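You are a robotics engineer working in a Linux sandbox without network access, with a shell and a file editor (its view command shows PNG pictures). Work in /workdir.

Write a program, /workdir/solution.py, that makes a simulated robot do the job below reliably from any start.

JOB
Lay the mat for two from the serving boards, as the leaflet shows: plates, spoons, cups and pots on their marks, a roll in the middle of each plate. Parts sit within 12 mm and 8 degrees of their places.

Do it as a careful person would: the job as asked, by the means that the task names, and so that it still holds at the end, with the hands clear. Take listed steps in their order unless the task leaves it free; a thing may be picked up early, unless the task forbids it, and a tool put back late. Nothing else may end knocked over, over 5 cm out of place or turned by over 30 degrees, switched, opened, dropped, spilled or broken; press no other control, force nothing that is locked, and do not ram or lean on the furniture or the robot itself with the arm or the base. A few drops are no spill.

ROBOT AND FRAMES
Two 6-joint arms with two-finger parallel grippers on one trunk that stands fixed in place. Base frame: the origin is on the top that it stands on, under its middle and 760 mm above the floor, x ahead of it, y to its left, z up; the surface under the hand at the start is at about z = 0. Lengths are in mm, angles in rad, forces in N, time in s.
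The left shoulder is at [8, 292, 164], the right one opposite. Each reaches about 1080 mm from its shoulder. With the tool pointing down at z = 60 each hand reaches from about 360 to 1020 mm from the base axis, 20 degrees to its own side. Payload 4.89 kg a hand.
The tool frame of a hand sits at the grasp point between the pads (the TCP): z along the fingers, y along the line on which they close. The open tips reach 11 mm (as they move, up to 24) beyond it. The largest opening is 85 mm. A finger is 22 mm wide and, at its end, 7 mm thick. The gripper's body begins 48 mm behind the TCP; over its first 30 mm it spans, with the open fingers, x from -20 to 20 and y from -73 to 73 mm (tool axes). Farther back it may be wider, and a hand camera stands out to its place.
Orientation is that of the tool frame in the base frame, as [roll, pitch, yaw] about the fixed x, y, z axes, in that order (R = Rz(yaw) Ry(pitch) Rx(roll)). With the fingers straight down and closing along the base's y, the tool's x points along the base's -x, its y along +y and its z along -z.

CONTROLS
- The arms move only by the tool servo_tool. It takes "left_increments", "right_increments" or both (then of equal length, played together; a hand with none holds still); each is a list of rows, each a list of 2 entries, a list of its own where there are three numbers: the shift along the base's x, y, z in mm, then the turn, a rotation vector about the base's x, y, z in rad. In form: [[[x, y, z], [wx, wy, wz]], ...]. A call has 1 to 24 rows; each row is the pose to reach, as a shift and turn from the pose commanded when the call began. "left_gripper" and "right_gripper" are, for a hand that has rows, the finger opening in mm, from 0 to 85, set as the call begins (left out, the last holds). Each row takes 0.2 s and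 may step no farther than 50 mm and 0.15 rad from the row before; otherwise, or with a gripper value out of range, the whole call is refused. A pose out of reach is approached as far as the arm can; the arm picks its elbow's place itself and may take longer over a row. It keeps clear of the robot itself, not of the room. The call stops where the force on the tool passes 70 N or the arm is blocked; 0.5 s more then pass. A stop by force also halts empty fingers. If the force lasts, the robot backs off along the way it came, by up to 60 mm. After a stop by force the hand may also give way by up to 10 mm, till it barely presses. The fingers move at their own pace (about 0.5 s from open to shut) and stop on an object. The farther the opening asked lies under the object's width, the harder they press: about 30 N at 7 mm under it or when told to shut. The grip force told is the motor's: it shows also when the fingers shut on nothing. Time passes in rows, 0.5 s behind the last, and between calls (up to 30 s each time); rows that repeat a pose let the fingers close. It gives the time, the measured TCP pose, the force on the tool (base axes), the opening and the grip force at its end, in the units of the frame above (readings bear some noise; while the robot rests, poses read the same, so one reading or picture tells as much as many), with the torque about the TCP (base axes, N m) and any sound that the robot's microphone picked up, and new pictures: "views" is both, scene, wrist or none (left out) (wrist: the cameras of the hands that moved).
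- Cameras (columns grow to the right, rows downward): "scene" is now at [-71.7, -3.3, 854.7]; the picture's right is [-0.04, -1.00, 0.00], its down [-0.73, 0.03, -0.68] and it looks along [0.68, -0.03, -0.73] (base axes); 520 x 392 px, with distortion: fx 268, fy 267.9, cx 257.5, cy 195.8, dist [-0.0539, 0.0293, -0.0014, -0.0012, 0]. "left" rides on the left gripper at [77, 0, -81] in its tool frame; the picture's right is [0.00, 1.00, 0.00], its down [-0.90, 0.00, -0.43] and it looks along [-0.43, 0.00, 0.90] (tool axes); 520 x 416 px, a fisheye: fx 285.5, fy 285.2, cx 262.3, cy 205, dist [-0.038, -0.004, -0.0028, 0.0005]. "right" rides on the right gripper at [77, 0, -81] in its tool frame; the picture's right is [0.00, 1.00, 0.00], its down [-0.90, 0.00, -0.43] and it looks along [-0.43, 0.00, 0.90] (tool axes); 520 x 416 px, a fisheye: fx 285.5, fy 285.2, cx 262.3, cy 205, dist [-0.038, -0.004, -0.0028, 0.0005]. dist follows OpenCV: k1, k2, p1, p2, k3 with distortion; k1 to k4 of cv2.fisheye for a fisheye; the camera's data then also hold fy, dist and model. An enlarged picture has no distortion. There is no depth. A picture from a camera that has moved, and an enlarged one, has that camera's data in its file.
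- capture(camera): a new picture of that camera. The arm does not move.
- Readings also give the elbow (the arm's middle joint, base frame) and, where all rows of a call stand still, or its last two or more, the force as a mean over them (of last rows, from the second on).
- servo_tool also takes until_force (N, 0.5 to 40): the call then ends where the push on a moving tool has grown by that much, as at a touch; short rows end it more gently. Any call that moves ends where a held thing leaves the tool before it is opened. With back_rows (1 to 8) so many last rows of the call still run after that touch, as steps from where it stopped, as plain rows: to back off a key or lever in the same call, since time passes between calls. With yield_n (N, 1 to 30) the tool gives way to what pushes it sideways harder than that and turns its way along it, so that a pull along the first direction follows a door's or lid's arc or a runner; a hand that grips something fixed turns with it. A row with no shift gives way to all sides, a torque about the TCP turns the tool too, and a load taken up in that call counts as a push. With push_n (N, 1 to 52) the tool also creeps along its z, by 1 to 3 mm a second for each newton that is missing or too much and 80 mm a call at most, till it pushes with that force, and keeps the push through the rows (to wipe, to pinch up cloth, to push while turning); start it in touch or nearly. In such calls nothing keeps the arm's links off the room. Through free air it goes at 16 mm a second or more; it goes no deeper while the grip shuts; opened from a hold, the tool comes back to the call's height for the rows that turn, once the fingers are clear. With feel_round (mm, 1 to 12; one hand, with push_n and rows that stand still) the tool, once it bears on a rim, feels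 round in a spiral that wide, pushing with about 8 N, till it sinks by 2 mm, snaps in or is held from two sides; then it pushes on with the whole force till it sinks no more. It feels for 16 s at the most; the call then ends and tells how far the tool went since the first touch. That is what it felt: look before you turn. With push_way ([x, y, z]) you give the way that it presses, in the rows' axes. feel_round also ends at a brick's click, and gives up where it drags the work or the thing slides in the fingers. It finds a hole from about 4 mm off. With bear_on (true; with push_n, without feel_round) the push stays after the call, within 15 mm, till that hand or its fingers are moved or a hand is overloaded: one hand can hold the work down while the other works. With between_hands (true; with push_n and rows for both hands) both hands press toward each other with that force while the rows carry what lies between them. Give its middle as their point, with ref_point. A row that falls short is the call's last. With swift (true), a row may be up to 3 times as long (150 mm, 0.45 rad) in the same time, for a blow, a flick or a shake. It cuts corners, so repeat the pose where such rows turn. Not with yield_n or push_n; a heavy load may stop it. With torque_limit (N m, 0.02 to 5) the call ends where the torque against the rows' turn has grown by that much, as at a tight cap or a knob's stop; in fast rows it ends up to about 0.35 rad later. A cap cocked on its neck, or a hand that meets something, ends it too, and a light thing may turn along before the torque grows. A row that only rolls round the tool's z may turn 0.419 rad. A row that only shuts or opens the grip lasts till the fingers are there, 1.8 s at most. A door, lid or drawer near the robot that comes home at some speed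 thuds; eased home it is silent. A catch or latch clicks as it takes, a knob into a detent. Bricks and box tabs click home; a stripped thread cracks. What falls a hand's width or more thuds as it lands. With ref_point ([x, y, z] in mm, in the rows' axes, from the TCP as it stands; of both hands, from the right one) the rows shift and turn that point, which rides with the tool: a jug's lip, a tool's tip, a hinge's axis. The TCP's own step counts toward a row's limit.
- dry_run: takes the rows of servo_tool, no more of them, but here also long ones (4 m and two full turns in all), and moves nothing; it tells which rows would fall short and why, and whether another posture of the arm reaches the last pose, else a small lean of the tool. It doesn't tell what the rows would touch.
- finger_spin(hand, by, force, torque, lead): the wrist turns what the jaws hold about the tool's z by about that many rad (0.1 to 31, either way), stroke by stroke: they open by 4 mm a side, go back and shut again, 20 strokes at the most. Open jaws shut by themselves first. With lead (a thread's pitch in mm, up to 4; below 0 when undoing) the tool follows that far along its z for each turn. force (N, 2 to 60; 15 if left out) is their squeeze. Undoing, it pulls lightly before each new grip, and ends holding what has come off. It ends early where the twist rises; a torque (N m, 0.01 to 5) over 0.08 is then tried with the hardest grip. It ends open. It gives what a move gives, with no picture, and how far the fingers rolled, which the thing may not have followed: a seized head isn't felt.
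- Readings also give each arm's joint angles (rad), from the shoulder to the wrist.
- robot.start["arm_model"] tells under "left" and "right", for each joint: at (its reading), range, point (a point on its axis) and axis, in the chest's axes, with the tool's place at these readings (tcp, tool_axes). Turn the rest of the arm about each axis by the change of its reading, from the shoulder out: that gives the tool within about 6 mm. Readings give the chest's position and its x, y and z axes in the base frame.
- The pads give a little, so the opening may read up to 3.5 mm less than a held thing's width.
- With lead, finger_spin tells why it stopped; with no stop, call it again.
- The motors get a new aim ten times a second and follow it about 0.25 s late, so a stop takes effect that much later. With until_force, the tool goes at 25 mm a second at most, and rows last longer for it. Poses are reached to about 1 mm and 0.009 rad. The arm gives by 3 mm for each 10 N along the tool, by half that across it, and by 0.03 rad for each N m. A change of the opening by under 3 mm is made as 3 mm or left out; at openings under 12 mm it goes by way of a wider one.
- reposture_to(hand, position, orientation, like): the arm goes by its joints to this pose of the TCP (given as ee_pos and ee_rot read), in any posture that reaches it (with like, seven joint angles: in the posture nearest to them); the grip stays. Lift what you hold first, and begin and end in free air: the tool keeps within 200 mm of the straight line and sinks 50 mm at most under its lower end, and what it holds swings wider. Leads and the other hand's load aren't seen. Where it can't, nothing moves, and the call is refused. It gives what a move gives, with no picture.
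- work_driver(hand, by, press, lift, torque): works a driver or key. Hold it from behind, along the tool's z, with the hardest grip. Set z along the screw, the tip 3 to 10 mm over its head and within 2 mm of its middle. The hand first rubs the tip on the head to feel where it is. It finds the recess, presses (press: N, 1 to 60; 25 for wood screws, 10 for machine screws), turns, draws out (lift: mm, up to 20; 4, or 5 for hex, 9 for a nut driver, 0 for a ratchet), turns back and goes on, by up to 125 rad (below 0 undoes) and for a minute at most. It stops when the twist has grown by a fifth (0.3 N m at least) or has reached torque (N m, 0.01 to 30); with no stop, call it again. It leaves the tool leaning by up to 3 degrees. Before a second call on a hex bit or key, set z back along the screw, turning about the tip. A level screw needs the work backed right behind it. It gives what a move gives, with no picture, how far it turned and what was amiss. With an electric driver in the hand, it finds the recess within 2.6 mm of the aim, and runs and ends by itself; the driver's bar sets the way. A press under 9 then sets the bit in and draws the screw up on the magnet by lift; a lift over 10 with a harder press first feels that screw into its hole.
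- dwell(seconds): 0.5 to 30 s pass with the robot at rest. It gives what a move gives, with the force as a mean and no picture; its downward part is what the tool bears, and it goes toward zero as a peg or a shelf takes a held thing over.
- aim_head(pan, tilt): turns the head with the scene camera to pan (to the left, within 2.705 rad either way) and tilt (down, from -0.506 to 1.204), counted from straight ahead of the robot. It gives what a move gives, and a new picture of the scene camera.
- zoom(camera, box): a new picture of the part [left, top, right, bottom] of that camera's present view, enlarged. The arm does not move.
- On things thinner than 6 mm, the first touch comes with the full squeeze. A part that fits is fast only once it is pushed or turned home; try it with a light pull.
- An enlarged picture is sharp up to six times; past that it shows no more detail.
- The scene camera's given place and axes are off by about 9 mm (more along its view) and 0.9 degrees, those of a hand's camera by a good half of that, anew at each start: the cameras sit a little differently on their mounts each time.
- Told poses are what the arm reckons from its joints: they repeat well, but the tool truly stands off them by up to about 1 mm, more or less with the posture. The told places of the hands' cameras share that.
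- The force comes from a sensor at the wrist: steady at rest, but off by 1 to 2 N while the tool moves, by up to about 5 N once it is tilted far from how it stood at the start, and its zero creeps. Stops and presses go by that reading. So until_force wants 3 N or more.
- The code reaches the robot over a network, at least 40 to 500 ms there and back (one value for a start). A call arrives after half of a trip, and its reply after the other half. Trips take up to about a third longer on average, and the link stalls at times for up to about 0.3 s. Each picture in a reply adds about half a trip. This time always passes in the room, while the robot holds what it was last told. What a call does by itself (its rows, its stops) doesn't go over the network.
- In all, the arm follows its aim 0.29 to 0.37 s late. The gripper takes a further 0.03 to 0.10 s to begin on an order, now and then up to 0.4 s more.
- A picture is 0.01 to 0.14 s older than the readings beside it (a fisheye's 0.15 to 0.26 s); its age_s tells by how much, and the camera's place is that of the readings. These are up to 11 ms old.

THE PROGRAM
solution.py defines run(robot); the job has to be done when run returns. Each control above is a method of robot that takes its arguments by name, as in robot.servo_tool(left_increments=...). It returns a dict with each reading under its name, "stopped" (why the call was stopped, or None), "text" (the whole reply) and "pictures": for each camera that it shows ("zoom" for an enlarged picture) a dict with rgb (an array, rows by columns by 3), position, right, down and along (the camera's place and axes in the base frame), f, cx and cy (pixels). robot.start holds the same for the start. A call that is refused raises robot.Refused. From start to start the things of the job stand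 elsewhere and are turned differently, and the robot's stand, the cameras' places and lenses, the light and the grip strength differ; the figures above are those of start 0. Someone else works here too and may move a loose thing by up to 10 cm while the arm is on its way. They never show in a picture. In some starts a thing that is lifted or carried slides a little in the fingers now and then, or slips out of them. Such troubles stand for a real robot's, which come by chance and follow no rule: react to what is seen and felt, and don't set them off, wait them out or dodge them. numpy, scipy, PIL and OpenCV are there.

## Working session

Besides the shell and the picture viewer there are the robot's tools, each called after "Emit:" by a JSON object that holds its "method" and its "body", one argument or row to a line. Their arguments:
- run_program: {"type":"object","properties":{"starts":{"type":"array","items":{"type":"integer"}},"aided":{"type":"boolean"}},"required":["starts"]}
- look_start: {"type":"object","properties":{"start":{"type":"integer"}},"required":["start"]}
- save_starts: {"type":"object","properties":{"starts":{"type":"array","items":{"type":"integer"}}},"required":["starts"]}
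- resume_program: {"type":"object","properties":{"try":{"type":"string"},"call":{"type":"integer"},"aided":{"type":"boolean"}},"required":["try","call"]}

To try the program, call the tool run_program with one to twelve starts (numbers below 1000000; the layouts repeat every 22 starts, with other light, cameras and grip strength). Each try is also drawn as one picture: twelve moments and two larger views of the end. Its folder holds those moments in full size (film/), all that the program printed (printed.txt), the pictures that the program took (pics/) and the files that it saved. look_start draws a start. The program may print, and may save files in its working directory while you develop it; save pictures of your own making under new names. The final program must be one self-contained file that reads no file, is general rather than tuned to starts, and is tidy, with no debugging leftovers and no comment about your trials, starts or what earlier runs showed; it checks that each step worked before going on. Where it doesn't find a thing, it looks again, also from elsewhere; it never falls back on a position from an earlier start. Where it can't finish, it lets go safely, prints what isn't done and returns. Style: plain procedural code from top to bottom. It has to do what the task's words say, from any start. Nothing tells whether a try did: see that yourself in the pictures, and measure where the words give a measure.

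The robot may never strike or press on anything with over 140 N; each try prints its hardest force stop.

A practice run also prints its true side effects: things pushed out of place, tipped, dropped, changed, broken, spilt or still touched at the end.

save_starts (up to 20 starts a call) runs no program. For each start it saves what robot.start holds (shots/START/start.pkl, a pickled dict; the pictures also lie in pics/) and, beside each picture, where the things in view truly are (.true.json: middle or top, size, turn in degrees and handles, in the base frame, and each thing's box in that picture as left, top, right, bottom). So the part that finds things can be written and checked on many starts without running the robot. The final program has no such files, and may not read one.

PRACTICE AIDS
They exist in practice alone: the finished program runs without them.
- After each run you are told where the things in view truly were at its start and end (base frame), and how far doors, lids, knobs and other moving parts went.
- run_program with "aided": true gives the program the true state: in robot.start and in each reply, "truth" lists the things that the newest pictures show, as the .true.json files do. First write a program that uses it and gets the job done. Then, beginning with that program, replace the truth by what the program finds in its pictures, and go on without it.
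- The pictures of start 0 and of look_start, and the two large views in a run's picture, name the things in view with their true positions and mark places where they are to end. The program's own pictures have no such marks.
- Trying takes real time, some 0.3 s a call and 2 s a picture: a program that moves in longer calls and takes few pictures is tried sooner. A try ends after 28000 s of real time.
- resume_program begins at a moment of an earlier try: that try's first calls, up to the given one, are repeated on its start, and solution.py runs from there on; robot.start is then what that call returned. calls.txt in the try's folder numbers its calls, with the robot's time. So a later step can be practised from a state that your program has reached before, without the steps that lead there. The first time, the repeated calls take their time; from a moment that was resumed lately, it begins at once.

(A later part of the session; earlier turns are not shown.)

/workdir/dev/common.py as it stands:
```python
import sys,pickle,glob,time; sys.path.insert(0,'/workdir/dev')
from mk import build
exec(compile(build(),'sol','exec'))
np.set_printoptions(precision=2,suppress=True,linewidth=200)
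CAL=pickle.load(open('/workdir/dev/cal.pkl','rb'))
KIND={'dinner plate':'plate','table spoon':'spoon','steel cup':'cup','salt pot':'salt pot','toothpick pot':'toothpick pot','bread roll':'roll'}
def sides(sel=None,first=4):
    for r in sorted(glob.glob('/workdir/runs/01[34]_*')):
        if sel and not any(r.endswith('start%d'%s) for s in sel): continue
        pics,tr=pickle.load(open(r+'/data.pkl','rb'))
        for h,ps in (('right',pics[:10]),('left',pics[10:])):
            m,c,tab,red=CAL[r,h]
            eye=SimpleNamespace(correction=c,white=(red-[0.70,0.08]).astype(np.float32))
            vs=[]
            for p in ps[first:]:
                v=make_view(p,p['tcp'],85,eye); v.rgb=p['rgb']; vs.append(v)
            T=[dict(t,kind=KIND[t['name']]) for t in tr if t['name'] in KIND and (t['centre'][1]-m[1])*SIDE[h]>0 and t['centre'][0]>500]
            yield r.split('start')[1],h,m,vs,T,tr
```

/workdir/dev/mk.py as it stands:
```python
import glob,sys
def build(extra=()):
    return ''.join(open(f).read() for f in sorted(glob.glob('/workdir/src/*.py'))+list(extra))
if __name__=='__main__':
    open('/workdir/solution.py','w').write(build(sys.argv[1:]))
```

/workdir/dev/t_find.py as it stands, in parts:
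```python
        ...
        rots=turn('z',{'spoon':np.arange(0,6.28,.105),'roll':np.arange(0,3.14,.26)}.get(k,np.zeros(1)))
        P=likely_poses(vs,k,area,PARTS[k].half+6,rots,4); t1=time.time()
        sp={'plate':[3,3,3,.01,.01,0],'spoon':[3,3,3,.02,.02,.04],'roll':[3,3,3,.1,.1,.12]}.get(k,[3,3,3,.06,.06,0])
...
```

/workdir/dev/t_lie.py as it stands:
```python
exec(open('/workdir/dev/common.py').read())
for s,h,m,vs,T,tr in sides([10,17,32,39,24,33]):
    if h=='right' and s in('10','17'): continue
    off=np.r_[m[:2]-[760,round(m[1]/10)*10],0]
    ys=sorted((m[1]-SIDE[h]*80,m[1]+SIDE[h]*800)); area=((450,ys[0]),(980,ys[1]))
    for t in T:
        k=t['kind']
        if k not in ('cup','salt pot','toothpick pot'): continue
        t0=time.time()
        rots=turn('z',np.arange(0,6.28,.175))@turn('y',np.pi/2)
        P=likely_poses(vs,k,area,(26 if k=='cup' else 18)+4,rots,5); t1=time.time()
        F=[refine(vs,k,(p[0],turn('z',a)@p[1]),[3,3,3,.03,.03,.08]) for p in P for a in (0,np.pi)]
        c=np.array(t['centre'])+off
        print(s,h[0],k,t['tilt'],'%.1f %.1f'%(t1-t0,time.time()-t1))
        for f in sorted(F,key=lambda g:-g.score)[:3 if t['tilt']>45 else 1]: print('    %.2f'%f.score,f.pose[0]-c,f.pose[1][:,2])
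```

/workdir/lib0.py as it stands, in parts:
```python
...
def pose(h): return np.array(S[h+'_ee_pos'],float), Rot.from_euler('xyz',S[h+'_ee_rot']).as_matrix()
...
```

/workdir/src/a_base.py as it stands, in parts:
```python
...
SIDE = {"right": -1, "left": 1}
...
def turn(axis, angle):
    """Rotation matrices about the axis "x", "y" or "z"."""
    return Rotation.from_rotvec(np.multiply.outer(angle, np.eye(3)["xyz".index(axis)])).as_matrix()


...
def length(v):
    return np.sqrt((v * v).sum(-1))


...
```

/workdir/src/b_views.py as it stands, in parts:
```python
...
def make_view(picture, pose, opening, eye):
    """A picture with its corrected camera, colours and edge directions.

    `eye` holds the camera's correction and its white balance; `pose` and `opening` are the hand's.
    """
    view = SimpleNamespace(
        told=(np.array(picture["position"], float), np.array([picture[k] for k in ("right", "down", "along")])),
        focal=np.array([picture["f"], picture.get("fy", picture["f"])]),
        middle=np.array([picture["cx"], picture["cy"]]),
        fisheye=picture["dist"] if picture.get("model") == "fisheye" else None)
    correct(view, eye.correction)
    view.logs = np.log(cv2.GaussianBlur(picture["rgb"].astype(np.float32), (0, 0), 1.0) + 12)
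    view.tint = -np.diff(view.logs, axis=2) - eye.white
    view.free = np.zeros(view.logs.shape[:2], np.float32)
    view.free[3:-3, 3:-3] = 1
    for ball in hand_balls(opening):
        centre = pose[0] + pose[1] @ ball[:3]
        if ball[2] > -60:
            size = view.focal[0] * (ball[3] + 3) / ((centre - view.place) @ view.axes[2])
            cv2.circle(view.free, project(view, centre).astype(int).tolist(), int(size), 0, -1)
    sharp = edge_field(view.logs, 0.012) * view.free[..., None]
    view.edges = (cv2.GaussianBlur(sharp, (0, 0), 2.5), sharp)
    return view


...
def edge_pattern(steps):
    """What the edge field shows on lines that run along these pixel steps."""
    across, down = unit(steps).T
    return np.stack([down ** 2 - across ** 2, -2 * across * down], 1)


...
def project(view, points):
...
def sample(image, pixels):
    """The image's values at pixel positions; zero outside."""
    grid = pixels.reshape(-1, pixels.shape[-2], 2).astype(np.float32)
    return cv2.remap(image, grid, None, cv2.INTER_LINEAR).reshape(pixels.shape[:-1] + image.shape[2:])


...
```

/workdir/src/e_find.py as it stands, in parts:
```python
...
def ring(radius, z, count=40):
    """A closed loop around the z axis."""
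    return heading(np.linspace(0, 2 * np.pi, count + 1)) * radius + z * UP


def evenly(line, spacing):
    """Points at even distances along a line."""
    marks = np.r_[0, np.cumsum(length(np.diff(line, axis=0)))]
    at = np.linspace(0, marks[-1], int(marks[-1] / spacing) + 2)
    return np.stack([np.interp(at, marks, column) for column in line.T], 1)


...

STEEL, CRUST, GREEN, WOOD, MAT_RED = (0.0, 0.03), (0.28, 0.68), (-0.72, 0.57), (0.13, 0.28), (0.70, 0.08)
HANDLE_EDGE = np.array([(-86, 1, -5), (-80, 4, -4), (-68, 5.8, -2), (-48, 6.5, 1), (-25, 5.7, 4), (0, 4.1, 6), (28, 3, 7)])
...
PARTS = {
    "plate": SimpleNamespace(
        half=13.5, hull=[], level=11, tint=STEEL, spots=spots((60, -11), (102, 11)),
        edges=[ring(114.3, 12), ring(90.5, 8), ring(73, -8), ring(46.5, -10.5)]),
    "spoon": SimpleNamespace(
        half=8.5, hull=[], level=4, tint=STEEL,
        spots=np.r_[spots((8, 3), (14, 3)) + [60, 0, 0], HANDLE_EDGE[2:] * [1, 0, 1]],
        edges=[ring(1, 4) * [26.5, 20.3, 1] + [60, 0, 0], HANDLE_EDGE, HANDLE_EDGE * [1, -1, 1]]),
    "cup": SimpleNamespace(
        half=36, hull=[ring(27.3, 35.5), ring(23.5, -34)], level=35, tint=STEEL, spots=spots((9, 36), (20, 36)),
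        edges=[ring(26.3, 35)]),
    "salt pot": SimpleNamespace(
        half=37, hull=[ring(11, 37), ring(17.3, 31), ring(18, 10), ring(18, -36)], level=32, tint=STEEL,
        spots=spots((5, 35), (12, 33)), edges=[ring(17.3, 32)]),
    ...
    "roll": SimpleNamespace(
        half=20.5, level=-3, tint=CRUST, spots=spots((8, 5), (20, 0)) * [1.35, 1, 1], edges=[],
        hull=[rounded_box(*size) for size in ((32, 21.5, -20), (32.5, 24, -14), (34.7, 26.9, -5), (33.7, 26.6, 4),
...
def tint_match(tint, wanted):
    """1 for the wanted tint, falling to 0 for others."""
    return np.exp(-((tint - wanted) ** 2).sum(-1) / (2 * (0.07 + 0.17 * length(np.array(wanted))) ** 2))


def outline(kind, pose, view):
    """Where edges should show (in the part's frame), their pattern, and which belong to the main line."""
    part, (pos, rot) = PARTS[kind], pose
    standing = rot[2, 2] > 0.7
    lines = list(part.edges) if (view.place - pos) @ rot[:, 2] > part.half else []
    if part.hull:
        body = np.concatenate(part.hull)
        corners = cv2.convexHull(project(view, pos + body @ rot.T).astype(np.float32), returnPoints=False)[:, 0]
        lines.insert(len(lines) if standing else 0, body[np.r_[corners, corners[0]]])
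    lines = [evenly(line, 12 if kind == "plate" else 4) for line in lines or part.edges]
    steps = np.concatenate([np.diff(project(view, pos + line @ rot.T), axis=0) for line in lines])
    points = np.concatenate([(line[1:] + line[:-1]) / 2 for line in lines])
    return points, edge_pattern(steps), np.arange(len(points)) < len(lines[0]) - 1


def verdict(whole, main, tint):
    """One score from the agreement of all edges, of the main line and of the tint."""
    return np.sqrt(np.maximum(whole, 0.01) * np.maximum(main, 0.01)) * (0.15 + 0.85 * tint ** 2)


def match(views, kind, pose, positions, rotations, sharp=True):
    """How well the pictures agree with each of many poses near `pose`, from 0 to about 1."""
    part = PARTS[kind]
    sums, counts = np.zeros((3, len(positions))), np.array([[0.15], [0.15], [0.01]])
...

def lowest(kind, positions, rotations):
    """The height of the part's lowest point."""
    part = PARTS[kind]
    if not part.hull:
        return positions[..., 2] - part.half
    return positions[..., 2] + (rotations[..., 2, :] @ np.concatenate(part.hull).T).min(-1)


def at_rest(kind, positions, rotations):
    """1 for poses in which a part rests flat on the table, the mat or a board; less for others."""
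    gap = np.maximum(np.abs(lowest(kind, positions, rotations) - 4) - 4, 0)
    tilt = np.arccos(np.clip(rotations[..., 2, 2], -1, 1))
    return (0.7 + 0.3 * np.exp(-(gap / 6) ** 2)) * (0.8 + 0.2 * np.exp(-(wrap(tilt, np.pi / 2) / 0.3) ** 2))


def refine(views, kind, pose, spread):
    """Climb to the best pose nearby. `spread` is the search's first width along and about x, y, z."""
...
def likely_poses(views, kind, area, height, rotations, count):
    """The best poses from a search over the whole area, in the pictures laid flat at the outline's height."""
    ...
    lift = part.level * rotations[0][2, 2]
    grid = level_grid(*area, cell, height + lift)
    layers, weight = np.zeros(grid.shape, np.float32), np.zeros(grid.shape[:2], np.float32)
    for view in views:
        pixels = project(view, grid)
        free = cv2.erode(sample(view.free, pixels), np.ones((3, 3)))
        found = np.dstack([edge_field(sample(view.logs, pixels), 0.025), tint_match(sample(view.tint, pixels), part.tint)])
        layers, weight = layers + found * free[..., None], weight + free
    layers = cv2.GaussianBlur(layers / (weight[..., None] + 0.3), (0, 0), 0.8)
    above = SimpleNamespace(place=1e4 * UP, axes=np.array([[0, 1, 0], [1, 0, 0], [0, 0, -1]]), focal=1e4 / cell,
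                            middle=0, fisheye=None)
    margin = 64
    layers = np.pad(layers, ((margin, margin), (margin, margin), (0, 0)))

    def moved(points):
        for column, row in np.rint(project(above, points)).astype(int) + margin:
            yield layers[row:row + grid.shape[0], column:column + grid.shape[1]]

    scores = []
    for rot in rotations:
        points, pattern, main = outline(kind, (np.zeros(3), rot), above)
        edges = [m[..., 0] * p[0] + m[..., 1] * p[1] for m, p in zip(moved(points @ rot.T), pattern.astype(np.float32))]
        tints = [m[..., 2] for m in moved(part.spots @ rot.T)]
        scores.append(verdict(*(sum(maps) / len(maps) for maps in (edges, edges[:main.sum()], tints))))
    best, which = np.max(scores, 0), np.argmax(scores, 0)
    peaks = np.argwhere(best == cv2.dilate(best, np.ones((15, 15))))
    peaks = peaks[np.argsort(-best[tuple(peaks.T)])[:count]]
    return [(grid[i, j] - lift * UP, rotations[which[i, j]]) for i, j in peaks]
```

```bash
cd /workdir && python - <<'E'
s=open('src/e_find.py').read()
s=s.replace('''    """Where edges should show (in the part's frame), their pattern, and which belong to the main line."""''','''    """Where edges should show (in the part's frame), their pattern, and weights for groups of them.

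    The first group is the whole outline; the others are the six sectors of its plainest line.
    """''')
s=s.replace('''    return points, edge_pattern(steps), np.arange(len(points)) < len(lines[0]) - 1
''','''    out = (points - lines[0].mean(0)) @ rot.T
    sector = np.where(np.arange(len(points)) < len(lines[0]) - 1, np.arctan2(out[:, 1], out[:, 0]) // (np.pi / 3) % 6, -1)
    groups = np.array([np.ones(len(points))] + [sector == i for i in range(6)])
    return points, edge_pattern(steps), groups / np.maximum(groups.sum(1, keepdims=True), 1)
''')
a=s.index("def verdict"); b=s.index("def lowest")
s=s[:a]+'''def verdict(groups, tint):
    """One score from the agreement of each group of edges and of the tint."""
    logs = np.log(np.maximum(groups, 0.02))
    return np.exp(0.35 * logs[0] + 0.65 * logs[1:].mean(0)) * (0.15 + 0.85 * tint ** 2)


def match(views, kind, pose, positions, rotations, sharp=True):
    """How well the pictures agree with each of many poses near `pose`, from 0 to about 1."""
    part = PARTS[kind]
    sums, counts = np.full((8, len(positions)), 0.02), np.full(8, 0.15)
    for view in views:
        if (pose[0] - view.place) @ view.axes[2] < 40:
            continue
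        points, pattern, groups = outline(kind, pose, view)
        seen, spots_seen = (sample(view.free, project(view, pose[0] + p @ pose[1].T)) for p in (points, part.spots))
        if seen.mean() < 0.15:
            continue
        edges, tints = (sample(image, project(view, positions[:, None] + p @ rotations.transpose(0, 2, 1)))
                        for image, p in ((view.edges[sharp], points), (view.tint, part.spots)))
        sums += np.vstack([groups * seen @ (edges * pattern).sum(2).T, tint_match(tints, part.tint) @ spots_seen])
        counts += np.r_[groups @ seen, spots_seen.sum()]
    means = sums / counts[:, None]
    return verdict(means[:-1], means[-1]) * at_rest(kind, positions, rotations)


'''+s[b:]
a=s.index("        points, pattern, main = outline(kind, (np.zeros"); b=s.index("    best, which")
s=s[:a]+'''        points, pattern, groups = outline(kind, (np.zeros(3), rot), above)
        edges = [m[0] * p[0] + m[1] * p[1] for m, p in zip(moved(points @ rot.T), pattern.astype(np.float32))]
        tint = np.mean([m[2] for m in moved(part.spots @ rot.T)], 0)
        scores.append(verdict(np.tensordot(groups.astype(np.float32), edges, 1), tint))
'''+s[b:]
s=s.replace("layers = np.pad(layers, ((margin, margin), (margin, margin), (0, 0)))","layers = np.stack([np.pad(layer, margin) for layer in cv2.split(layers)])")
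s=s.replace("yield layers[row:row","yield layers[:, row:row")
s=s.replace("(0.07 + 0.17 * length(np.array(wanted)))","(0.09 + 0.13 * length(np.array(wanted)))")
open('src/e_find.py','w').write(s)
E
python dev/t_find.py "spoon,cup,salt pot" | sort -k3,3 -s| cut -c1-130 & python dev/t_lie.py > /tmp/o2; wait; cat /tmp/o2
```

```text
24 r cup 0 err [-1.59 -1.83 -0.4 ]  tilt 3/0 0.45 false [(0.12, 'plate', 37)] 0.3 0.4
24 l cup 0 err [-2.83  0.14  0.53]  tilt 3/0 0.47 false [(0.15, 'spoon', 190)] 0.3 0.3
27 r cup 0 err [-1.47 -1.4  -0.09]  tilt 3/0 0.29 false [(0.13, 'spoon', 114)] 0.1 0.5
27 l cup 0 err [-0.86 -1.23 -0.24]  tilt 6/8 0.28 false [(0.19, 'tooth', 74)] 0.1 0.3
29 r cup 0 err [-0.07 -1.16 -0.63]  tilt 2/0 0.43 false [(0.12, 'spoon', 142)] 0.1 0.4
29 l cup 0 err [-1.2  -0.27 -0.29]  tilt 2/0 0.48 false [(0.19, 'spoon', 286)] 0.2 0.2
32 r cup 0 err [-2.12 -0.7  -0.08]  tilt 2/0 0.38 false [(0.23, 'plate', 51)] 0.2 0.3
32 l cup 2 err [-41.91 455.8    9.53]  tilt 3/86 0.13 false [(0.13, 'plate', 236)] 0.1 0.2
33 r cup 0 err [-1.51 -0.98 -0.12]  tilt 1/0 0.40 false [(0.16, 'spoon', 98)] 0.1 0.3
33 l cup 0 err [-2.43 -1.2   1.14]  tilt 3/0 0.46 false [(0.17, 'plate', 185)] 0.1 0.4
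39 r cup 0 err [-0.83 -0.46  0.34]  tilt 12/10 0.45 false [(0.16, 'spoon', 238)] 0.2 0.4
39 l cup 0 err [-2.06  0.09  0.15]  tilt 2/0 0.50 false [(0.19, 'tooth', 112)] 0.1 0.3
42 r cup 0 err [-2.19 -0.35 -0.06]  tilt 2/0 0.38 false [(0.13, 'spoon', 256)] 0.2 0.3
42 l cup 0 err [-0.26 -1.63  0.9 ]  tilt 2/0 0.50 false [(0.17, 'spoon', 229)] 0.1 0.2
43 r cup 0 err [-0.83 -1.5  -0.45]  tilt 3/0 0.33 false [(0.15, 'plate', 28)] 0.1 0.3
43 l cup 0 err [ 0.41 -0.12  0.01]  tilt 2/0 0.41 false [(0.17, 'tooth', 82)] 0.1 0.3
24 r salt pot 0 err [-0.24 -0.02 -0.16]  tilt 2/0 0.40 false [(0.2, 'cup', 16)] 0.2 0.4
27 r salt pot 0 err [-0.06 -0.44  0.68]  tilt 1/0 0.37 false [(0.17, 'spoon', 289)] 0.3 0.3
29 r salt pot 0 err [-0.69 -0.17  0.77]  tilt 1/0 0.40 false [(0.22, 'cup', 9)] 0.1 0.3
32 r salt pot 1 err [-1.65 -1.03 -0.72]  tilt 1/0 0.38 false [(0.26, 'plate', 37)] 0.1 0.3
33 r salt pot 0 err [-1.94 -0.75  1.73]  tilt 2/0 0.40 false [(0.16, 'plate', 56)] 0.1 0.7
39 r salt pot 0 err [-0.06 -0.44  0.95]  tilt 1/0 0.36 false [(0.22, 'cup', 21)] 0.2 0.6
42 r salt pot 0 err [ 0.17 -0.58  0.99]  tilt 1/0 0.35 false [(0.13, 'salt ', 35)] 0.1 0.3
43 r salt pot 0 err [-1.24 -0.18  1.26]  tilt 2/0 0.42 false [(0.18, 'roll', 57)] 0.1 0.3
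24 r spoon 0 err [-1.34 -0.28 -2.2 ] yaw 0.3 tilt 1/0 0.39 false [(0.31, 'salt ', 62)] 3.4 0.6
24 l spoon 0 err [-1.3  -0.13 -0.32] yaw 0.5 tilt 2/1 0.30 false [(0.2, 'cup', 132)] 3.4 0.5
27 r spoon 0 err [-0.87  0.17 -1.13] yaw -0.4 tilt 2/1 0.42 false [(0.23, 'roll', 47)] 3.3 0.4
27 l spoon 0 err [ 0.14  0.32 -1.24] yaw -0.1 tilt 2/0 0.42 false [(0.22, 'tooth', 110)] 2.8 0.3
29 r spoon 0 err [-1.4   0.85 -0.54] yaw -0.5 tilt 2/1 0.45 false [(0.26, 'roll', 106)] 3.6 0.4
29 l spoon 0 err [ 0.63  0.36 -1.71] yaw -0.3 tilt 1/0 0.37 false [(0.21, 'cup', 39)] 2.6 0.4
32 r spoon 0 err [-1.19  1.1  -0.56] yaw 0.2 tilt 2/1 0.37 false [(0.24, 'roll', 55)] 3.2 0.4
32 l spoon 0 err [ 0.33  0.25 -1.15] yaw -0.3 tilt 1/0 0.36 false [(0.21, 'tooth', 138)] 3.2 0.6
33 r spoon 0 err [-2.15 -0.26 -1.56] yaw 0.2 tilt 1/0 0.46 false [(0.24, 'cup', 127)] 3.0 0.3
33 l spoon 0 err [-1.08 -0.06 -0.03] yaw -0.3 tilt 1/1 0.39 false [(0.24, 'plate', 159)] 3.1 0.4
39 r spoon 0 err [-1.39 -0.44 -1.75] yaw 0.1 tilt 1/0 0.31 false [(0.19, 'cup', 105)] 3.2 0.4
39 l spoon 0 err [-2.01  0.   -0.32] yaw -0.2 tilt 2/2 0.34 false [(0.29, 'spoon', 117)] 3.4 0.3
42 r spoon 0 err [ 0.37 -0.29 -1.43] yaw 0.1 tilt 3/0 0.33 false [(0.19, 'cup', 165)] 2.0 0.3
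42 l spoon 0 err [-0.51  1.4  -0.47] yaw -0.0 tilt 2/0 0.39 false [(0.23, 'tooth', 107)] 1.9 0.3
43 r spoon 0 err [-0.47  0.95 -0.43] yaw -0.2 tilt 2/1 0.45 false [(0.23, 'spoon', 118)] 1.9 0.3
43 l spoon 0 err [ 0.6   0.58 -2.1 ] yaw -0.3 tilt 4/0 0.40 false [(0.21, 'tooth', 87)] 2.0 0.3
10 l cup 86 2.0 0.9
    0.26 [-31.46   1.     2.85] [-0.06 -1.    0.02]
    0.25 [-89.62  36.04   4.82] [ 0.99 -0.15 -0.04]
    0.25 [-32.22   5.23   3.65] [ 0.19  0.98 -0.04]
10 l toothpick pot 0 1.8 0.6
    0.07 [ 128.1  -480.37  -20.94] [ 0.03 -1.   -0.05]
17 l cup 0 1.7 0.9
    0.19 [-344.89 -109.99  -12.85] [1.   0.08 0.02]
17 l toothpick pot 90 1.2 0.8
    0.33 [-4.9  -2.76  7.66] [-0.04  1.    0.01]
    0.28 [-3.08 64.32  0.9 ] [ 0.02 -1.    0.03]
    0.07 [-4.28 -1.61  5.89] [ 0.03 -1.    0.02]
24 r cup 0 2.0 0.9
    0.20 [ 81.42  57.25 -19.75] [0.15 0.99 0.05]
24 r salt pot 0 1.2 0.5
    0.44 [118.5  389.9  -19.98] [-0.02 -1.    0.03]
24 l cup 0 1.9 1.1
    0.21 [-39.08 245.43 -13.3 ] [-0.01  0.99  0.11]
24 l toothpick pot 0 1.5 0.6
    0.05 [-212.52 -160.08  -23.16] [ 0.05  1.   -0.03]
32 r cup 0 1.8 0.8
    0.22 [-304.12  -15.72  -20.31] [-1.    0.    0.05]
32 r salt pot 0 1.8 1.2
    0.32 [ 41.83 174.61 -24.3 ] [ 0.01 -1.   -0.02]
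32 l cup 86 1.8 0.8
    0.42 [ 0.68 -0.    1.65] [-0.06 -0.99  0.1 ]
    0.22 [ 9.43 94.07 -5.35] [0.03 1.   0.05]
    0.19 [-8.89 -1.03  6.02] [-0.21  0.98 -0.04]
32 l toothpick pot 0 1.8 0.6
    0.07 [-201.27 -184.73  -20.13] [ 0.02  1.   -0.07]
33 r cup 0 1.8 0.9
    0.21 [-306.87  218.89  -19.38] [-1.   -0.01  0.04]
33 r salt pot 0 1.4 0.7
    0.30 [119.56 235.61 -29.01] [ 0.  1. -0.]
33 l cup 0 2.5 0.9
    0.21 [-37.71 247.09 -18.25] [0.01 1.   0.07]
33 l toothpick pot 0 1.6 1.4
    0.06 [ 42.87 -39.56 -27.54] [ 1.    0.   -0.01]
39 r cup 10 2.0 0.7
    0.25 [-236.15  267.    -10.69] [-1.   -0.01 -0.01]
39 r salt pot 0 1.7 1.0
    0.31 [ 25.51 515.15 -27.6 ] [ 0.01  1.   -0.02]
39 l cup 0 1.4 0.8
    0.28 [-264.25 -387.34  -17.55] [-1.    0.02  0.01]
39 l toothpick pot 90 1.8 0.8
    0.38 [-1.86 -0.75  0.95] [-0.04  1.    0.04]
    0.08 [-2.04  0.13  1.04] [ 0.04 -1.   -0.  ]
    0.08 [-2.83 59.82  7.99] [ 0.05 -0.96 -0.26]
```

```bash
cd /workdir && python - <<'E'
s=open('src/e_find.py').read()
s=s.replace('''    out = (points - lines[0].mean(0)) @ rot.T
    sector = np.where(np.arange(len(points)) < len(lines[0]) - 1, np.arctan2(out[:, 1], out[:, 0]) // (np.pi / 3) % 6, -1)
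    groups = np.array([np.ones(len(points))] + [sector == i for i in range(6)])
''','''    out = (points / part.size) @ rot.T
    sector = np.arctan2(out[:, 1], out[:, 0]) // (2 * np.pi / SECTORS) % SECTORS
    sector[len(lines[0]) - 1:] = -1
    groups = np.array([np.ones(len(points))] + [sector == i for i in range(SECTORS)])
''')
s=s.replace("np.full((8, len(positions)), 0.02), np.full(8, 0.15)","np.full((SECTORS + 2, len(positions)), 0.02), np.full(SECTORS + 2, 0.15)")
s=s.replace("half=13.5,","size=(115, 115, 13.5),").replace("half=8.5,","size=(87, 20, 8.5),").replace("half=36,","size=(27.5, 27.5, 36),").replace("half=37,","size=(18, 18, 37),").replace("half=20.5,","size=(35.5, 27, 20.5),").replace("part.half","part.size[2]")
s=s.replace("edges=[ring(1, 4) * [26.5, 20.3, 1] + [60, 0, 0], HANDLE_EDGE, HANDLE_EDGE * [1, -1, 1]]","edges=[np.r_[HANDLE_EDGE, (ring(1, 4) * [-26.5, 20.3, 1] + [60, 0, 0])[2:-2], HANDLE_EDGE[::-1] * [1, -1, 1]]]")
s=s.replace("STEEL, CRUST","SECTORS = 12\nSTEEL, CRUST")
open('src/e_find.py','w').write(s)
E
sed -i 's/PARTS\[k\].half/PARTS[k].size[2]/' dev/t_find.py
python dev/t_find.py "spoon,cup,salt pot" | sort -k3,3 -s| cut -c1-130 & python dev/t_lie.py > /tmp/o2; wait; cat /tmp/o2 | paste -s | sed 's/\t\([0-9]\)/\n\1/g' | cut -c1-170
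```

```text
24 r cup 0 err [-1.61 -1.83 -0.39]  tilt 3/0 0.45 false [(0.11, 'plate', 37)] 0.2 0.4
24 l cup 0 err [-2.87  0.14  0.56]  tilt 3/0 0.47 false [(0.12, 'spoon', 190)] 0.1 0.3
27 r cup 0 err [-1.46 -1.51 -0.13]  tilt 3/0 0.29 false [(0.11, 'plate', 49)] 0.3 0.4
27 l cup 0 err [-0.85 -1.24 -0.24]  tilt 6/8 0.27 false [(0.16, 'tooth', 109)] 0.1 0.3
29 r cup 0 err [ 0.01 -1.15 -0.59]  tilt 2/0 0.43 false [(0.11, 'spoon', 144)] 0.3 0.6
29 l cup 0 err [-1.2  -0.28 -0.3 ]  tilt 2/0 0.48 false [(0.18, 'plate', 267)] 0.1 0.3
32 r cup 0 err [-2.12 -0.67 -0.12]  tilt 2/0 0.38 false [(0.22, 'plate', 53)] 0.1 0.3
32 l cup 1 err [-41.75 461.09  16.39]  tilt 7/86 0.13 false [(0.13, 'plate', 241)] 0.3 0.2
33 r cup 0 err [-1.4  -0.99 -0.25]  tilt 1/0 0.39 false [(0.16, 'spoon', 98)] 0.1 0.4
33 l cup 0 err [-2.29 -1.14  1.11]  tilt 3/0 0.46 false [(0.17, 'plate', 185)] 0.2 0.3
39 r cup 0 err [-0.88 -0.51  0.53]  tilt 12/10 0.45 false [(0.14, 'spoon', 119)] 0.2 0.4
39 l cup 0 err [-2.12  0.07  0.19]  tilt 2/0 0.50 false [(0.16, 'tooth', 108)] 0.1 0.3
42 r cup 0 err [-2.2  -0.32 -0.05]  tilt 2/0 0.38 false [(0.13, 'spoon', 149)] 0.1 0.3
42 l cup 0 err [-1.13 -1.77  0.81]  tilt 2/0 0.49 false [(0.14, 'roll', 120)] 0.1 0.3
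43 r cup 0 err [-0.82 -1.49 -0.42]  tilt 3/0 0.33 false [(0.14, 'plate', 55)] 0.1 0.4
43 l cup 0 err [ 0.38 -0.17  0.04]  tilt 2/0 0.41 false [(0.15, 'tooth', 77)] 0.2 0.3
24 r salt pot 0 err [-0.16  0.03 -0.13]  tilt 2/0 0.39 false [(0.2, 'cup', 16)] 0.2 0.6
27 r salt pot 0 err [-0.02 -0.5   0.79]  tilt 1/0 0.36 false [(0.15, 'spoon', 289)] 0.1 0.3
29 r salt pot 0 err [-0.76 -0.19  0.65]  tilt 1/0 0.40 false [(0.2, 'cup', 9)] 0.1 0.4
32 r salt pot 1 err [-1.62 -1.17 -1.11]  tilt 1/0 0.36 false [(0.26, 'plate', 37)] 0.2 0.5
33 r salt pot 0 err [-1.93 -0.73  1.78]  tilt 2/0 0.39 false [(0.17, 'plate', 56)] 0.1 0.4
39 r salt pot 0 err [-0.09 -0.44  1.02]  tilt 2/0 0.35 false [(0.2, 'cup', 22)] 0.3 0.7
42 r salt pot 0 err [ 0.21 -0.58  1.02]  tilt 1/0 0.34 false [(0.17, 'spoon', 82)] 0.2 0.3
43 r salt pot 0 err [-1.57 -0.26  1.45]  tilt 3/0 0.41 false [(0.17, 'plate', 50)] 0.1 0.3
24 r spoon 0 err [-0.58 -0.33 -1.45] yaw 0.4 tilt 1/0 0.42 false [(0.3, 'spoon', 114)] 4.7 0.4
24 l spoon 0 err [139.76 304.    -6.41] yaw -11.2 tilt 1/1 0.39 false [(0.39, 'tooth', 122)] 3.7 0.3
27 r spoon 0 err [-0.54 -0.15 -0.55] yaw -0.5 tilt 3/1 0.50 false [(0.34, 'spoon', 92)] 4.0 0.6
27 l spoon 0 err [ 0.11  0.22 -0.18] yaw -0.2 tilt 0/0 0.48 false [(0.35, 'tooth', 61)] 4.2 0.3
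29 r spoon 0 err [-1.08  0.14  0.23] yaw -0.5 tilt 1/1 0.51 false [(0.29, 'spoon', 136)] 4.0 0.2
29 l spoon 0 err [-0.68  0.38 -1.27] yaw -0.2 tilt 1/0 0.43 false [(0.27, 'plate', 132)] 3.3 0.4
32 r spoon 0 err [-1.11  1.05 -0.88] yaw 0.3 tilt 1/1 0.42 false [(0.34, 'roll', 53)] 4.1 0.4
32 l spoon 1 err [-0.02  0.11 -0.33] yaw -0.2 tilt 1/0 0.37 false [(0.31, 'roll', 102)] 4.5 0.5
33 r spoon 0 err [-1.15 -0.18 -0.71] yaw 0.1 tilt 2/0 0.48 false [(0.35, 'spoon', 60)] 2.8 0.3
33 l spoon 0 err [-1.22  0.2   0.49] yaw -0.3 tilt 1/1 0.47 false [(0.4, 'roll', 191)] 4.0 0.3
39 r spoon 1 err [-75.81  33.04  -8.86] yaw -177.2 tilt 3/0 0.37 false [(0.37, 'spoon', 82)] 4.5 0.3
39 l spoon 0 err [-1.19 -0.04  0.23] yaw -0.2 tilt 1/2 0.41 false [(0.31, 'spoon', 117)] 2.7 0.3
42 r spoon 0 err [-0.31 -0.35 -0.12] yaw 0.1 tilt 0/0 0.37 false [(0.31, 'cup', 54)] 2.3 0.3
42 l spoon 0 err [-0.54  0.57 -0.35] yaw -0.1 tilt 1/0 0.43 false [(0.28, 'cup', 79)] 2.1 0.3
43 r spoon 0 err [-0.38  0.12  0.08] yaw -0.3 tilt 1/1 0.50 false [(0.32, 'spoon', 145)] 2.1 0.3
43 l spoon 0 err [ 0.34  0.38 -1.09] yaw -0.2 tilt 1/0 0.43 false [(0.38, 'tooth', 58)] 2.2 0.3
10 l cup 86 1.4 1.0	    0.24 [-53.09  84.45   2.43] [ 1.   -0.02 -0.01]	    0.23 [-89.7   34.99   5.96] [ 0.98 -0.17 -0.04]	    0.18 [283.8  323.22  -0.55] [-0.01  1.    
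10 l toothpick pot 0 2.1 0.9	    0.05 [ 16.79 102.94 -25.85] [ 0.9  -0.43 -0.05]
17 l cup 0 1.3 1.5	    0.25 [-87.28 305.36 -19.3 ] [ 0.04 -1.    0.04]
17 l toothpick pot 90 1.8 0.8	    0.32 [-4.43 -2.82  6.36] [-0.05  1.    0.03]	    0.21 [-3.6  64.03  1.77] [ 0.02 -1.    0.02]	    0.08 [-2.87 -0.76  3.55] [ 0.   -1.   
24 r cup 0 2.2 1.5	    0.15 [ 69.4  134.89  -6.45] [ 1.   -0.09 -0.02]
24 r salt pot 0 1.3 0.7	    0.27 [121.99 365.11 -26.84] [-0.  1. -0.]
24 l cup 0 2.0 0.9	    0.21 [-38.89 245.3  -13.75] [-0.    0.99  0.1 ]
24 l toothpick pot 0 1.9 1.0	    0.06 [ 28.49 -29.61 -10.15] [-0.13  0.97  0.2 ]
32 r cup 0 2.1 1.0	    0.24 [-304.14  -15.85  -20.44] [-1.   -0.    0.05]
32 r salt pot 0 1.3 1.2	    0.25 [-395.64   31.24  -20.57] [0.09 0.99 0.08]
32 l cup 86 2.3 0.7	    0.42 [0.66 0.05 1.93] [-0.06 -0.99  0.11]	    0.23 [ 9.39 94.02 -5.33] [0.03 1.   0.05]	    0.17 [-6.96 -1.07  3.08] [-0.15  0.99 -0.01]
32 l toothpick pot 0 1.9 1.1	    0.05 [ -0.43 -45.94 -18.98] [0.27 0.96 0.03]
33 r cup 0 2.2 0.7	    0.24 [   3.25 -114.86  -16.42] [0.92 0.38 0.12]
33 r salt pot 0 2.0 1.0	    0.28 [-320.78 -189.49  -25.82] [ 0.16  0.99 -0.03]
33 l cup 0 2.2 1.4	    0.20 [-342.6    65.44  -13.8 ] [ 1.    0.03 -0.01]
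33 l toothpick pot 0 2.1 0.8	    0.06 [-161.89   37.67  -25.38] [ 0.07  1.   -0.01]
39 r cup 10 2.2 1.3	    0.20 [ -34.03 -272.02  -15.13] [-0.1  -0.99  0.08]
39 r salt pot 0 1.8 0.7	    0.20 [-412.45  -20.91  -20.72] [ 0.16  0.99 -0.05]
39 l cup 0 2.1 1.0	    0.27 [-264.38 -387.5   -18.02] [-1.    0.03  0.  ]
39 l toothpick pot 90 2.0 0.6	    0.39 [-1.87 -0.74  1.06] [-0.04  1.    0.03]	    0.09 [-2.05  0.1   1.19] [ 0.04 -1.   -0.  ]	    0.06 [-0.57 63.8   2.47] [-0.02 -1.   
```

```bash
cd /workdir && python - <<'E'
s=open('src/e_find.py').read()
s=s.replace("edges=[np.r_[HANDLE_EDGE, (ring(1, 4) * [-26.5, 20.3, 1] + [60, 0, 0])[2:-2], HANDLE_EDGE[::-1] * [1, -1, 1]]]","edges=[ring(1, 4) * [26.5, 20.3, 1] + [60, 0, 0], HANDLE_EDGE[1:], HANDLE_EDGE[1:] * [1, -1, 1],\n               np.r_[HANDLE_EDGE[2::-1], HANDLE_EDGE[:3] * [1, -1, 1]]]")
a=s.index("def outline"); b=s.index("def verdict")
s=s[:a]+'''def outline(kind, pose, view):
    """Where edges should show (in the part's frame), their pattern, and weights for groups of them.

    The part's plainest line makes one group for each sector, and each further line one more.
    """
    part, (pos, rot) = PARTS[kind], pose
    lines = list(part.edges)
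    if part.hull:
        body = np.concatenate(part.hull)
        corners = cv2.convexHull(project(view, pos + body @ rot.T).astype(np.float32), returnPoints=False)[:, 0]
        hull = body[np.r_[corners, corners[0]]]
        lines = lines + [hull] if rot[2, 2] > 0.7 else [hull]
    lines = [evenly(line, 12 if kind == "plate" else 3) for line in lines]
    steps = np.concatenate([np.diff(project(view, pos + line @ rot.T), axis=0) for line in lines])
    points = np.concatenate([(line[1:] + line[:-1]) / 2 for line in lines])
    number = np.concatenate([np.full(len(line) - 1, i) for i, line in enumerate(lines)])
    out = ((points - lines[0].mean(0)) / (np.ptp(lines[0], axis=0) + 1)) @ rot.T
    group = np.where(number > 0, SECTORS - 1 + number, np.arctan2(out[:, 1], out[:, 0]) // (2 * np.pi / SECTORS) % SECTORS)
    groups = np.arange(SECTORS + len(lines) - 1)[:, None] == group
    return points, edge_pattern(steps), groups / np.maximum(groups.sum(1, keepdims=True), 1)


'''+s[b:]
a=s.index("def verdict"); b=s.index("def lowest")
s=s[:a]+'''def verdict(groups, tint):
    """One score from the agreement of each group of edges and of the tint."""
    logs = np.log(np.maximum(groups, FLOOR))
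    rest = logs[SECTORS:] if len(logs) > SECTORS else logs
    return np.exp(WM * logs[:SECTORS].mean(0) + (1-WM) * rest.mean(0)) * (0.15 + 0.85 * tint ** 2)


def match(views, kind, pose, positions, rotations, sharp=True):
    """How well the pictures agree with each of many poses near `pose`, from 0 to about 1."""
    part, sums, counts = PARTS[kind], 0.02, 0.15
    for view in views:
        if (pose[0] - view.place) @ view.axes[2] < 40:
            continue
        points, pattern, groups = outline(kind, pose, view)
        seen, spots_seen = (sample(view.free, project(view, pose[0] + p @ pose[1].T)) for p in (points, part.spots))
        if seen.mean() < 0.15:
            continue
        field, tints = (sample(image, project(view, positions[:, None] + p @ rotations.transpose(0, 2, 1)))
                        for image, p in ((view.edges[sharp], points), (view.tint, part.spots)))
        edges = (field * pattern).sum(2)
        if CUBE and sharp: edges = edges ** 3 / ((field ** 2).sum(2) + 1e-6) * (1 if CUBE==1 else length(field)*1.4)
        sums = sums + np.vstack([groups * seen @ edges.T, tint_match(tints, part.tint) @ spots_seen])
        counts = counts + np.r_[groups @ seen, spots_seen.sum()][:, None]
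    if np.isscalar(sums):
        return np.zeros(len(positions))
    means = sums / counts
    return verdict(means[:-1], means[-1]) * at_rest(kind, positions, rotations)


'''+s[b:]
s=s.replace("SECTORS = 12","SECTORS = 8; FLOOR=0.02; WM=0.6; CUBE=0")
open('src/e_find.py','w').write(s)
E
cat > dev/t_marg.py <<'E'
exec(open('/workdir/dev/common.py').read())
import os
kinds=sys.argv[1].split(','); variants=[eval(a) for a in sys.argv[2:]]
res={}
for s,h,m,vs,T,tr in sides([24,27,29,32,33,39,42,43]):
    off=np.r_[m[:2]-[760,round(m[1]/10)*10],0]
    ys=sorted((m[1]-SIDE[h]*80,m[1]+SIDE[h]*800)); area=((450,ys[0]),(980,ys[1]))
    for t in T:
        k=t['kind']
        if k not in kinds: continue
        fn=f'/tmp/c_{s}{h}{k}.pkl'
        if not os.path.exists(fn):
            rots=turn('z',{'spoon':np.arange(0,6.28,.105),'roll':np.arange(0,3.14,.26)}.get(k,np.zeros(1)))
            P=likely_poses(vs,k,area,PARTS[k].size[2]+6,rots,6)
            if k in('cup','salt pot'):
                L=likely_poses(vs,k,area,PARTS[k].size[0]+3,turn('z',np.arange(0,6.28,.175))@turn('y',np.pi/2),4); P+=L
            pickle.dump(P,open(fn,'wb'))
        P=pickle.load(open(fn,'rb')); c=np.array(t['centre'])+off
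        sp={'plate':[3,3,3,.01,.01,0],'spoon':[3,3,3,.02,.02,.04],'roll':[3,3,3,.1,.1,.12]}.get(k,[3,3,3,.06,.06,0.05])
        for i,v in enumerate(variants):
            globals().update(v); F=[refine(vs,k,p,sp) for p in P]
            up=t['tilt']<45
            tr_=[(f.score,j) for j,f in enumerate(F) if length(f.pose[0]-c)<10]
            fa=max([f.score for f in F if length(f.pose[0]-c)>=20 and f.pose[1][2,2]>.7],default=0); fl=max([f.score for f in F if length(f.pose[0]-c)>=20 and f.pose[1][2,2]<.7],default=0)
            res.setdefault((k,i),[]).append((*max(tr_,default=(0,9)),fa,fl))
for (k,i),a in sorted(res.items()):
    a=np.array(a); print(k,variants[i],'true min %.2f med %.2f | false max %.2f med %.2f | lying false max %.2f| min ratio %.2f'%(a[:,0].min(),np.median(a[:,0]),a[:,2].max(),np.median(a[:,2]),a[:,3].max(),(a[:,0]/a[:,2]).min()),'rank',a[:,1].astype(int))
E
V="dict(CUBE=0,FLOOR=.02,WM=.6) dict(CUBE=1) dict(CUBE=2) dict(CUBE=1,FLOOR=.005) dict(CUBE=1,FLOOR=.02,WM=.75)"
python dev/t_marg.py spoon $V & python dev/t_marg.py "cup,salt pot" $V > /tmp/o2; wait; cat /tmp/o2
```

```text
spoon {'CUBE': 0, 'FLOOR': 0.02, 'WM': 0.6} true min 0.00 med 0.40 | false max 0.28 med 0.22 | lying false max 0.00| min ratio 0.00 rank [9 0 0 0 0 0 0 0 0 0 0 0 0 0 0 0]
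spoon {'CUBE': 1} true min 0.00 med 0.36 | false max 0.25 med 0.17 | lying false max 0.00| min ratio 0.00 rank [9 0 0 0 0 0 0 0 0 0 0 0 0 0 0 0]
spoon {'CUBE': 2} true min 0.00 med 0.36 | false max 0.23 med 0.16 | lying false max 0.00| min ratio 0.00 rank [9 0 0 0 0 0 0 0 0 0 0 0 0 0 0 0]
spoon {'CUBE': 1, 'FLOOR': 0.005} true min 0.00 med 0.36 | false max 0.25 med 0.16 | lying false max 0.00| min ratio 0.00 rank [9 0 0 0 0 0 0 0 0 0 0 0 0 0 0 0]
spoon {'CUBE': 1, 'FLOOR': 0.02, 'WM': 0.75} true min 0.00 med 0.35 | false max 0.24 med 0.15 | lying false max 0.00| min ratio 0.00 rank [9 0 0 0 0 0 0 0 0 0 0 0 0 0 0 0]
cup {'CUBE': 0, 'FLOOR': 0.02, 'WM': 0.6} true min 0.00 med 0.38 | false max 0.24 med 0.16 | lying false max 0.28| min ratio 0.00 rank [0 0 0 0 0 0 0 9 0 0 0 0 0 0 0 0]
cup {'CUBE': 1} true min 0.00 med 0.34 | false max 0.19 med 0.13 | lying false max 0.24| min ratio 0.00 rank [0 0 0 0 0 0 0 9 0 0 0 0 0 0 0 0]
cup {'CUBE': 2} true min 0.00 med 0.35 | false max 0.16 med 0.12 | lying false max 0.23| min ratio 0.00 rank [0 0 0 0 0 0 0 9 0 0 0 0 0 0 0 0]
cup {'CUBE': 1, 'FLOOR': 0.005} true min 0.00 med 0.34 | false max 0.19 med 0.13 | lying false max 0.25| min ratio 0.00 rank [0 0 0 0 0 0 0 9 0 0 0 0 0 0 0 0]
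cup {'CUBE': 1, 'FLOOR': 0.02, 'WM': 0.75} true min 0.00 med 0.38 | false max 0.18 med 0.12 | lying false max 0.24| min ratio 0.00 rank [0 0 0 0 0 0 0 9 0 0 0 0 0 0 0 0]
salt pot {'CUBE': 0, 'FLOOR': 0.02, 'WM': 0.6} true min 0.35 med 0.40 | false max 0.24 med 0.18 | lying false max 0.29| min ratio 1.62 rank [0 0 0 1 0 0 0 0]
salt pot {'CUBE': 1} true min 0.30 med 0.35 | false max 0.17 med 0.15 | lying false max 0.23| min ratio 2.07 rank [0 0 0 1 0 0 0 0]
salt pot {'CUBE': 2} true min 0.31 med 0.35 | false max 0.18 med 0.14 | lying false max 0.20| min ratio 2.16 rank [0 0 0 1 0 0 0 0]
salt pot {'CUBE': 1, 'FLOOR': 0.005} true min 0.30 med 0.35 | false max 0.17 med 0.15 | lying false max 0.23| min ratio 1.87 rank [0 0 0 1 0 0 0 0]
salt pot {'CUBE': 1, 'FLOOR': 0.02, 'WM': 0.75} true min 0.30 med 0.34 | false max 0.17 med 0.15 | lying false max 0.23| min ratio 1.91 rank [0 0 0 1 0 0 0 0]
```

```bash
cd /workdir && python - <<'E'
s=open('src/e_find.py').read()
s=s.replace("        if CUBE and sharp: edges = edges ** 3 / ((field ** 2).sum(2) + 1e-6) * (1 if CUBE==1 else length(field)*1.4)\n","        if sharp:\n            edges = 1.4 * edges ** 3 / (length(field) + 1e-6)\n")
s=s.replace("SECTORS = 8; FLOOR=0.02; WM=0.6; CUBE=0","SECTORS = 8; WM=0.6")
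s=s.replace("def verdict(groups, tint):","def verdict(groups, tint, floor):").replace("np.maximum(groups, FLOOR)","np.maximum(groups, floor)")
s=s.replace("verdict(means[:-1], means[-1])","verdict(means[:-1], means[-1], 0.02 if sharp else 0.05)")
s=s.replace("edges, 1), tint))","edges, 1) + 0.1, tint, 0.1))").replace("(0, 0), 0.8)","(0, 0), 1.0)")
open('src/e_find.py','w').write(s)
E
rm /tmp/c_*.pkl; sed -i 's/rots,6)/rots,8)/; s/np.pi\/2),4)/np.pi\/2),6)/' dev/t_marg.py
V="dict(WM=.6) dict(WM=.7)"
python dev/t_marg.py spoon $V & python dev/t_marg.py "cup,salt pot,toothpick pot" $V > /tmp/o2; wait; cat /tmp/o2
```

```text
spoon {'WM': 0.6} true min 0.00 med 0.36 | false max 0.23 med 0.16 | lying false max 0.00| min ratio 0.00 rank [9 0 0 0 0 0 0 0 0 0 0 0 0 0 0 0]
spoon {'WM': 0.7} true min 0.00 med 0.34 | false max 0.23 med 0.15 | lying false max 0.00| min ratio 0.00 rank [9 0 0 0 0 0 0 0 0 0 0 0 0 0 0 0]
cup {'WM': 0.6} true min 0.00 med 0.35 | false max 0.15 med 0.12 | lying false max 0.23| min ratio 0.00 rank [0 0 0 0 0 0 0 9 0 0 0 0 0 0 0 0]
cup {'WM': 0.7} true min 0.00 med 0.38 | false max 0.15 med 0.11 | lying false max 0.23| min ratio 0.00 rank [0 0 0 0 0 0 0 9 0 0 0 0 0 0 0 0]
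salt pot {'WM': 0.6} true min 0.31 med 0.35 | false max 0.17 med 0.13 | lying false max 0.22| min ratio 1.90 rank [0 0 0 1 0 0 0 0]
salt pot {'WM': 0.7} true min 0.30 med 0.34 | false max 0.15 med 0.12 | lying false max 0.22| min ratio 2.25 rank [0 0 0 1 0 0 0 0]
toothpick pot {'WM': 0.6} true min 0.00 med 0.42 | false max 0.06 med 0.05 | lying false max 0.00| min ratio 0.00 rank [0 0 0 0 0 9 0 0]
toothpick pot {'WM': 0.7} true min 0.00 med 0.43 | false max 0.06 med 0.06 | lying false max 0.00| min ratio 0.00 rank [0 0 0 0 0 9 0 0]
```

```bash
cd /workdir && cat > dev/t_dbg.py <<'E'
exec(open('/workdir/dev/common.py').read())
for (st,hh,k) in ((24,'right','spoon'),(32,'left','cup')):
  for s,h,m,vs,T,tr in sides([st]):
    if h!=hh: continue
    t=[t for t in T if t['kind']==k][0]; c=np.array(t['centre'])
    P=pickle.load(open(f'/tmp/c_{s}{h}{k}.pkl','rb'))
    for p in P:
        if length(p[0]-c)<150:
            f=refine(vs,k,p,[3,3,3,.02,.02,.04]); print(k,p[0]-c,p[1][:,0],p[1][:,2],'->',f.pose[0]-c,round(f.score,2))
    R=turn('z',np.radians(t['yaw'])) if k=='spoon' else turn('z',-1.63)@turn('y',1.5)
    f=refine(vs,k,(c,R),[2,2,2,.02,.02,.02]); print('true',f.pose[0]-c,f.score)
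E
python dev/t_dbg.py
```

```text
spoon [ 0.   -9.11  3.5 ] [0.99 0.1  0.  ] [0. 0. 1.] -> [  1.03 -13.34  -2.16] 0.22
spoon [120.    -7.11   3.5 ] [-1.   0.1  0. ] [0. 0. 1.] -> [120.02  -5.33  -1.42] 0.22
true [ 0.25  1.72 -1.88] 0.3738176620960358
cup [-82.     6.33  17.  ] [1. 0. 0.] [0. 0. 1.] -> [-84.46  -0.34   8.82] 0.08
cup [-12.    66.33   5.5 ] [-0. -0. -1.] [-1.   -0.01  0.  ] -> [-11.69  66.11  11.  ] 0.09
cup [-14.    16.33   5.5 ] [-0.  0. -1.] [-0.99  0.17  0.  ] -> [-16.14  17.33   8.8 ] 0.1
cup [-28.    -9.67   5.5 ] [-0.  0. -1.] [-0.94  0.33  0.  ] -> [-29.05  -7.9    2.47] 0.14
true [ 0.26 -0.6   2.37] 0.4378404598874033
```

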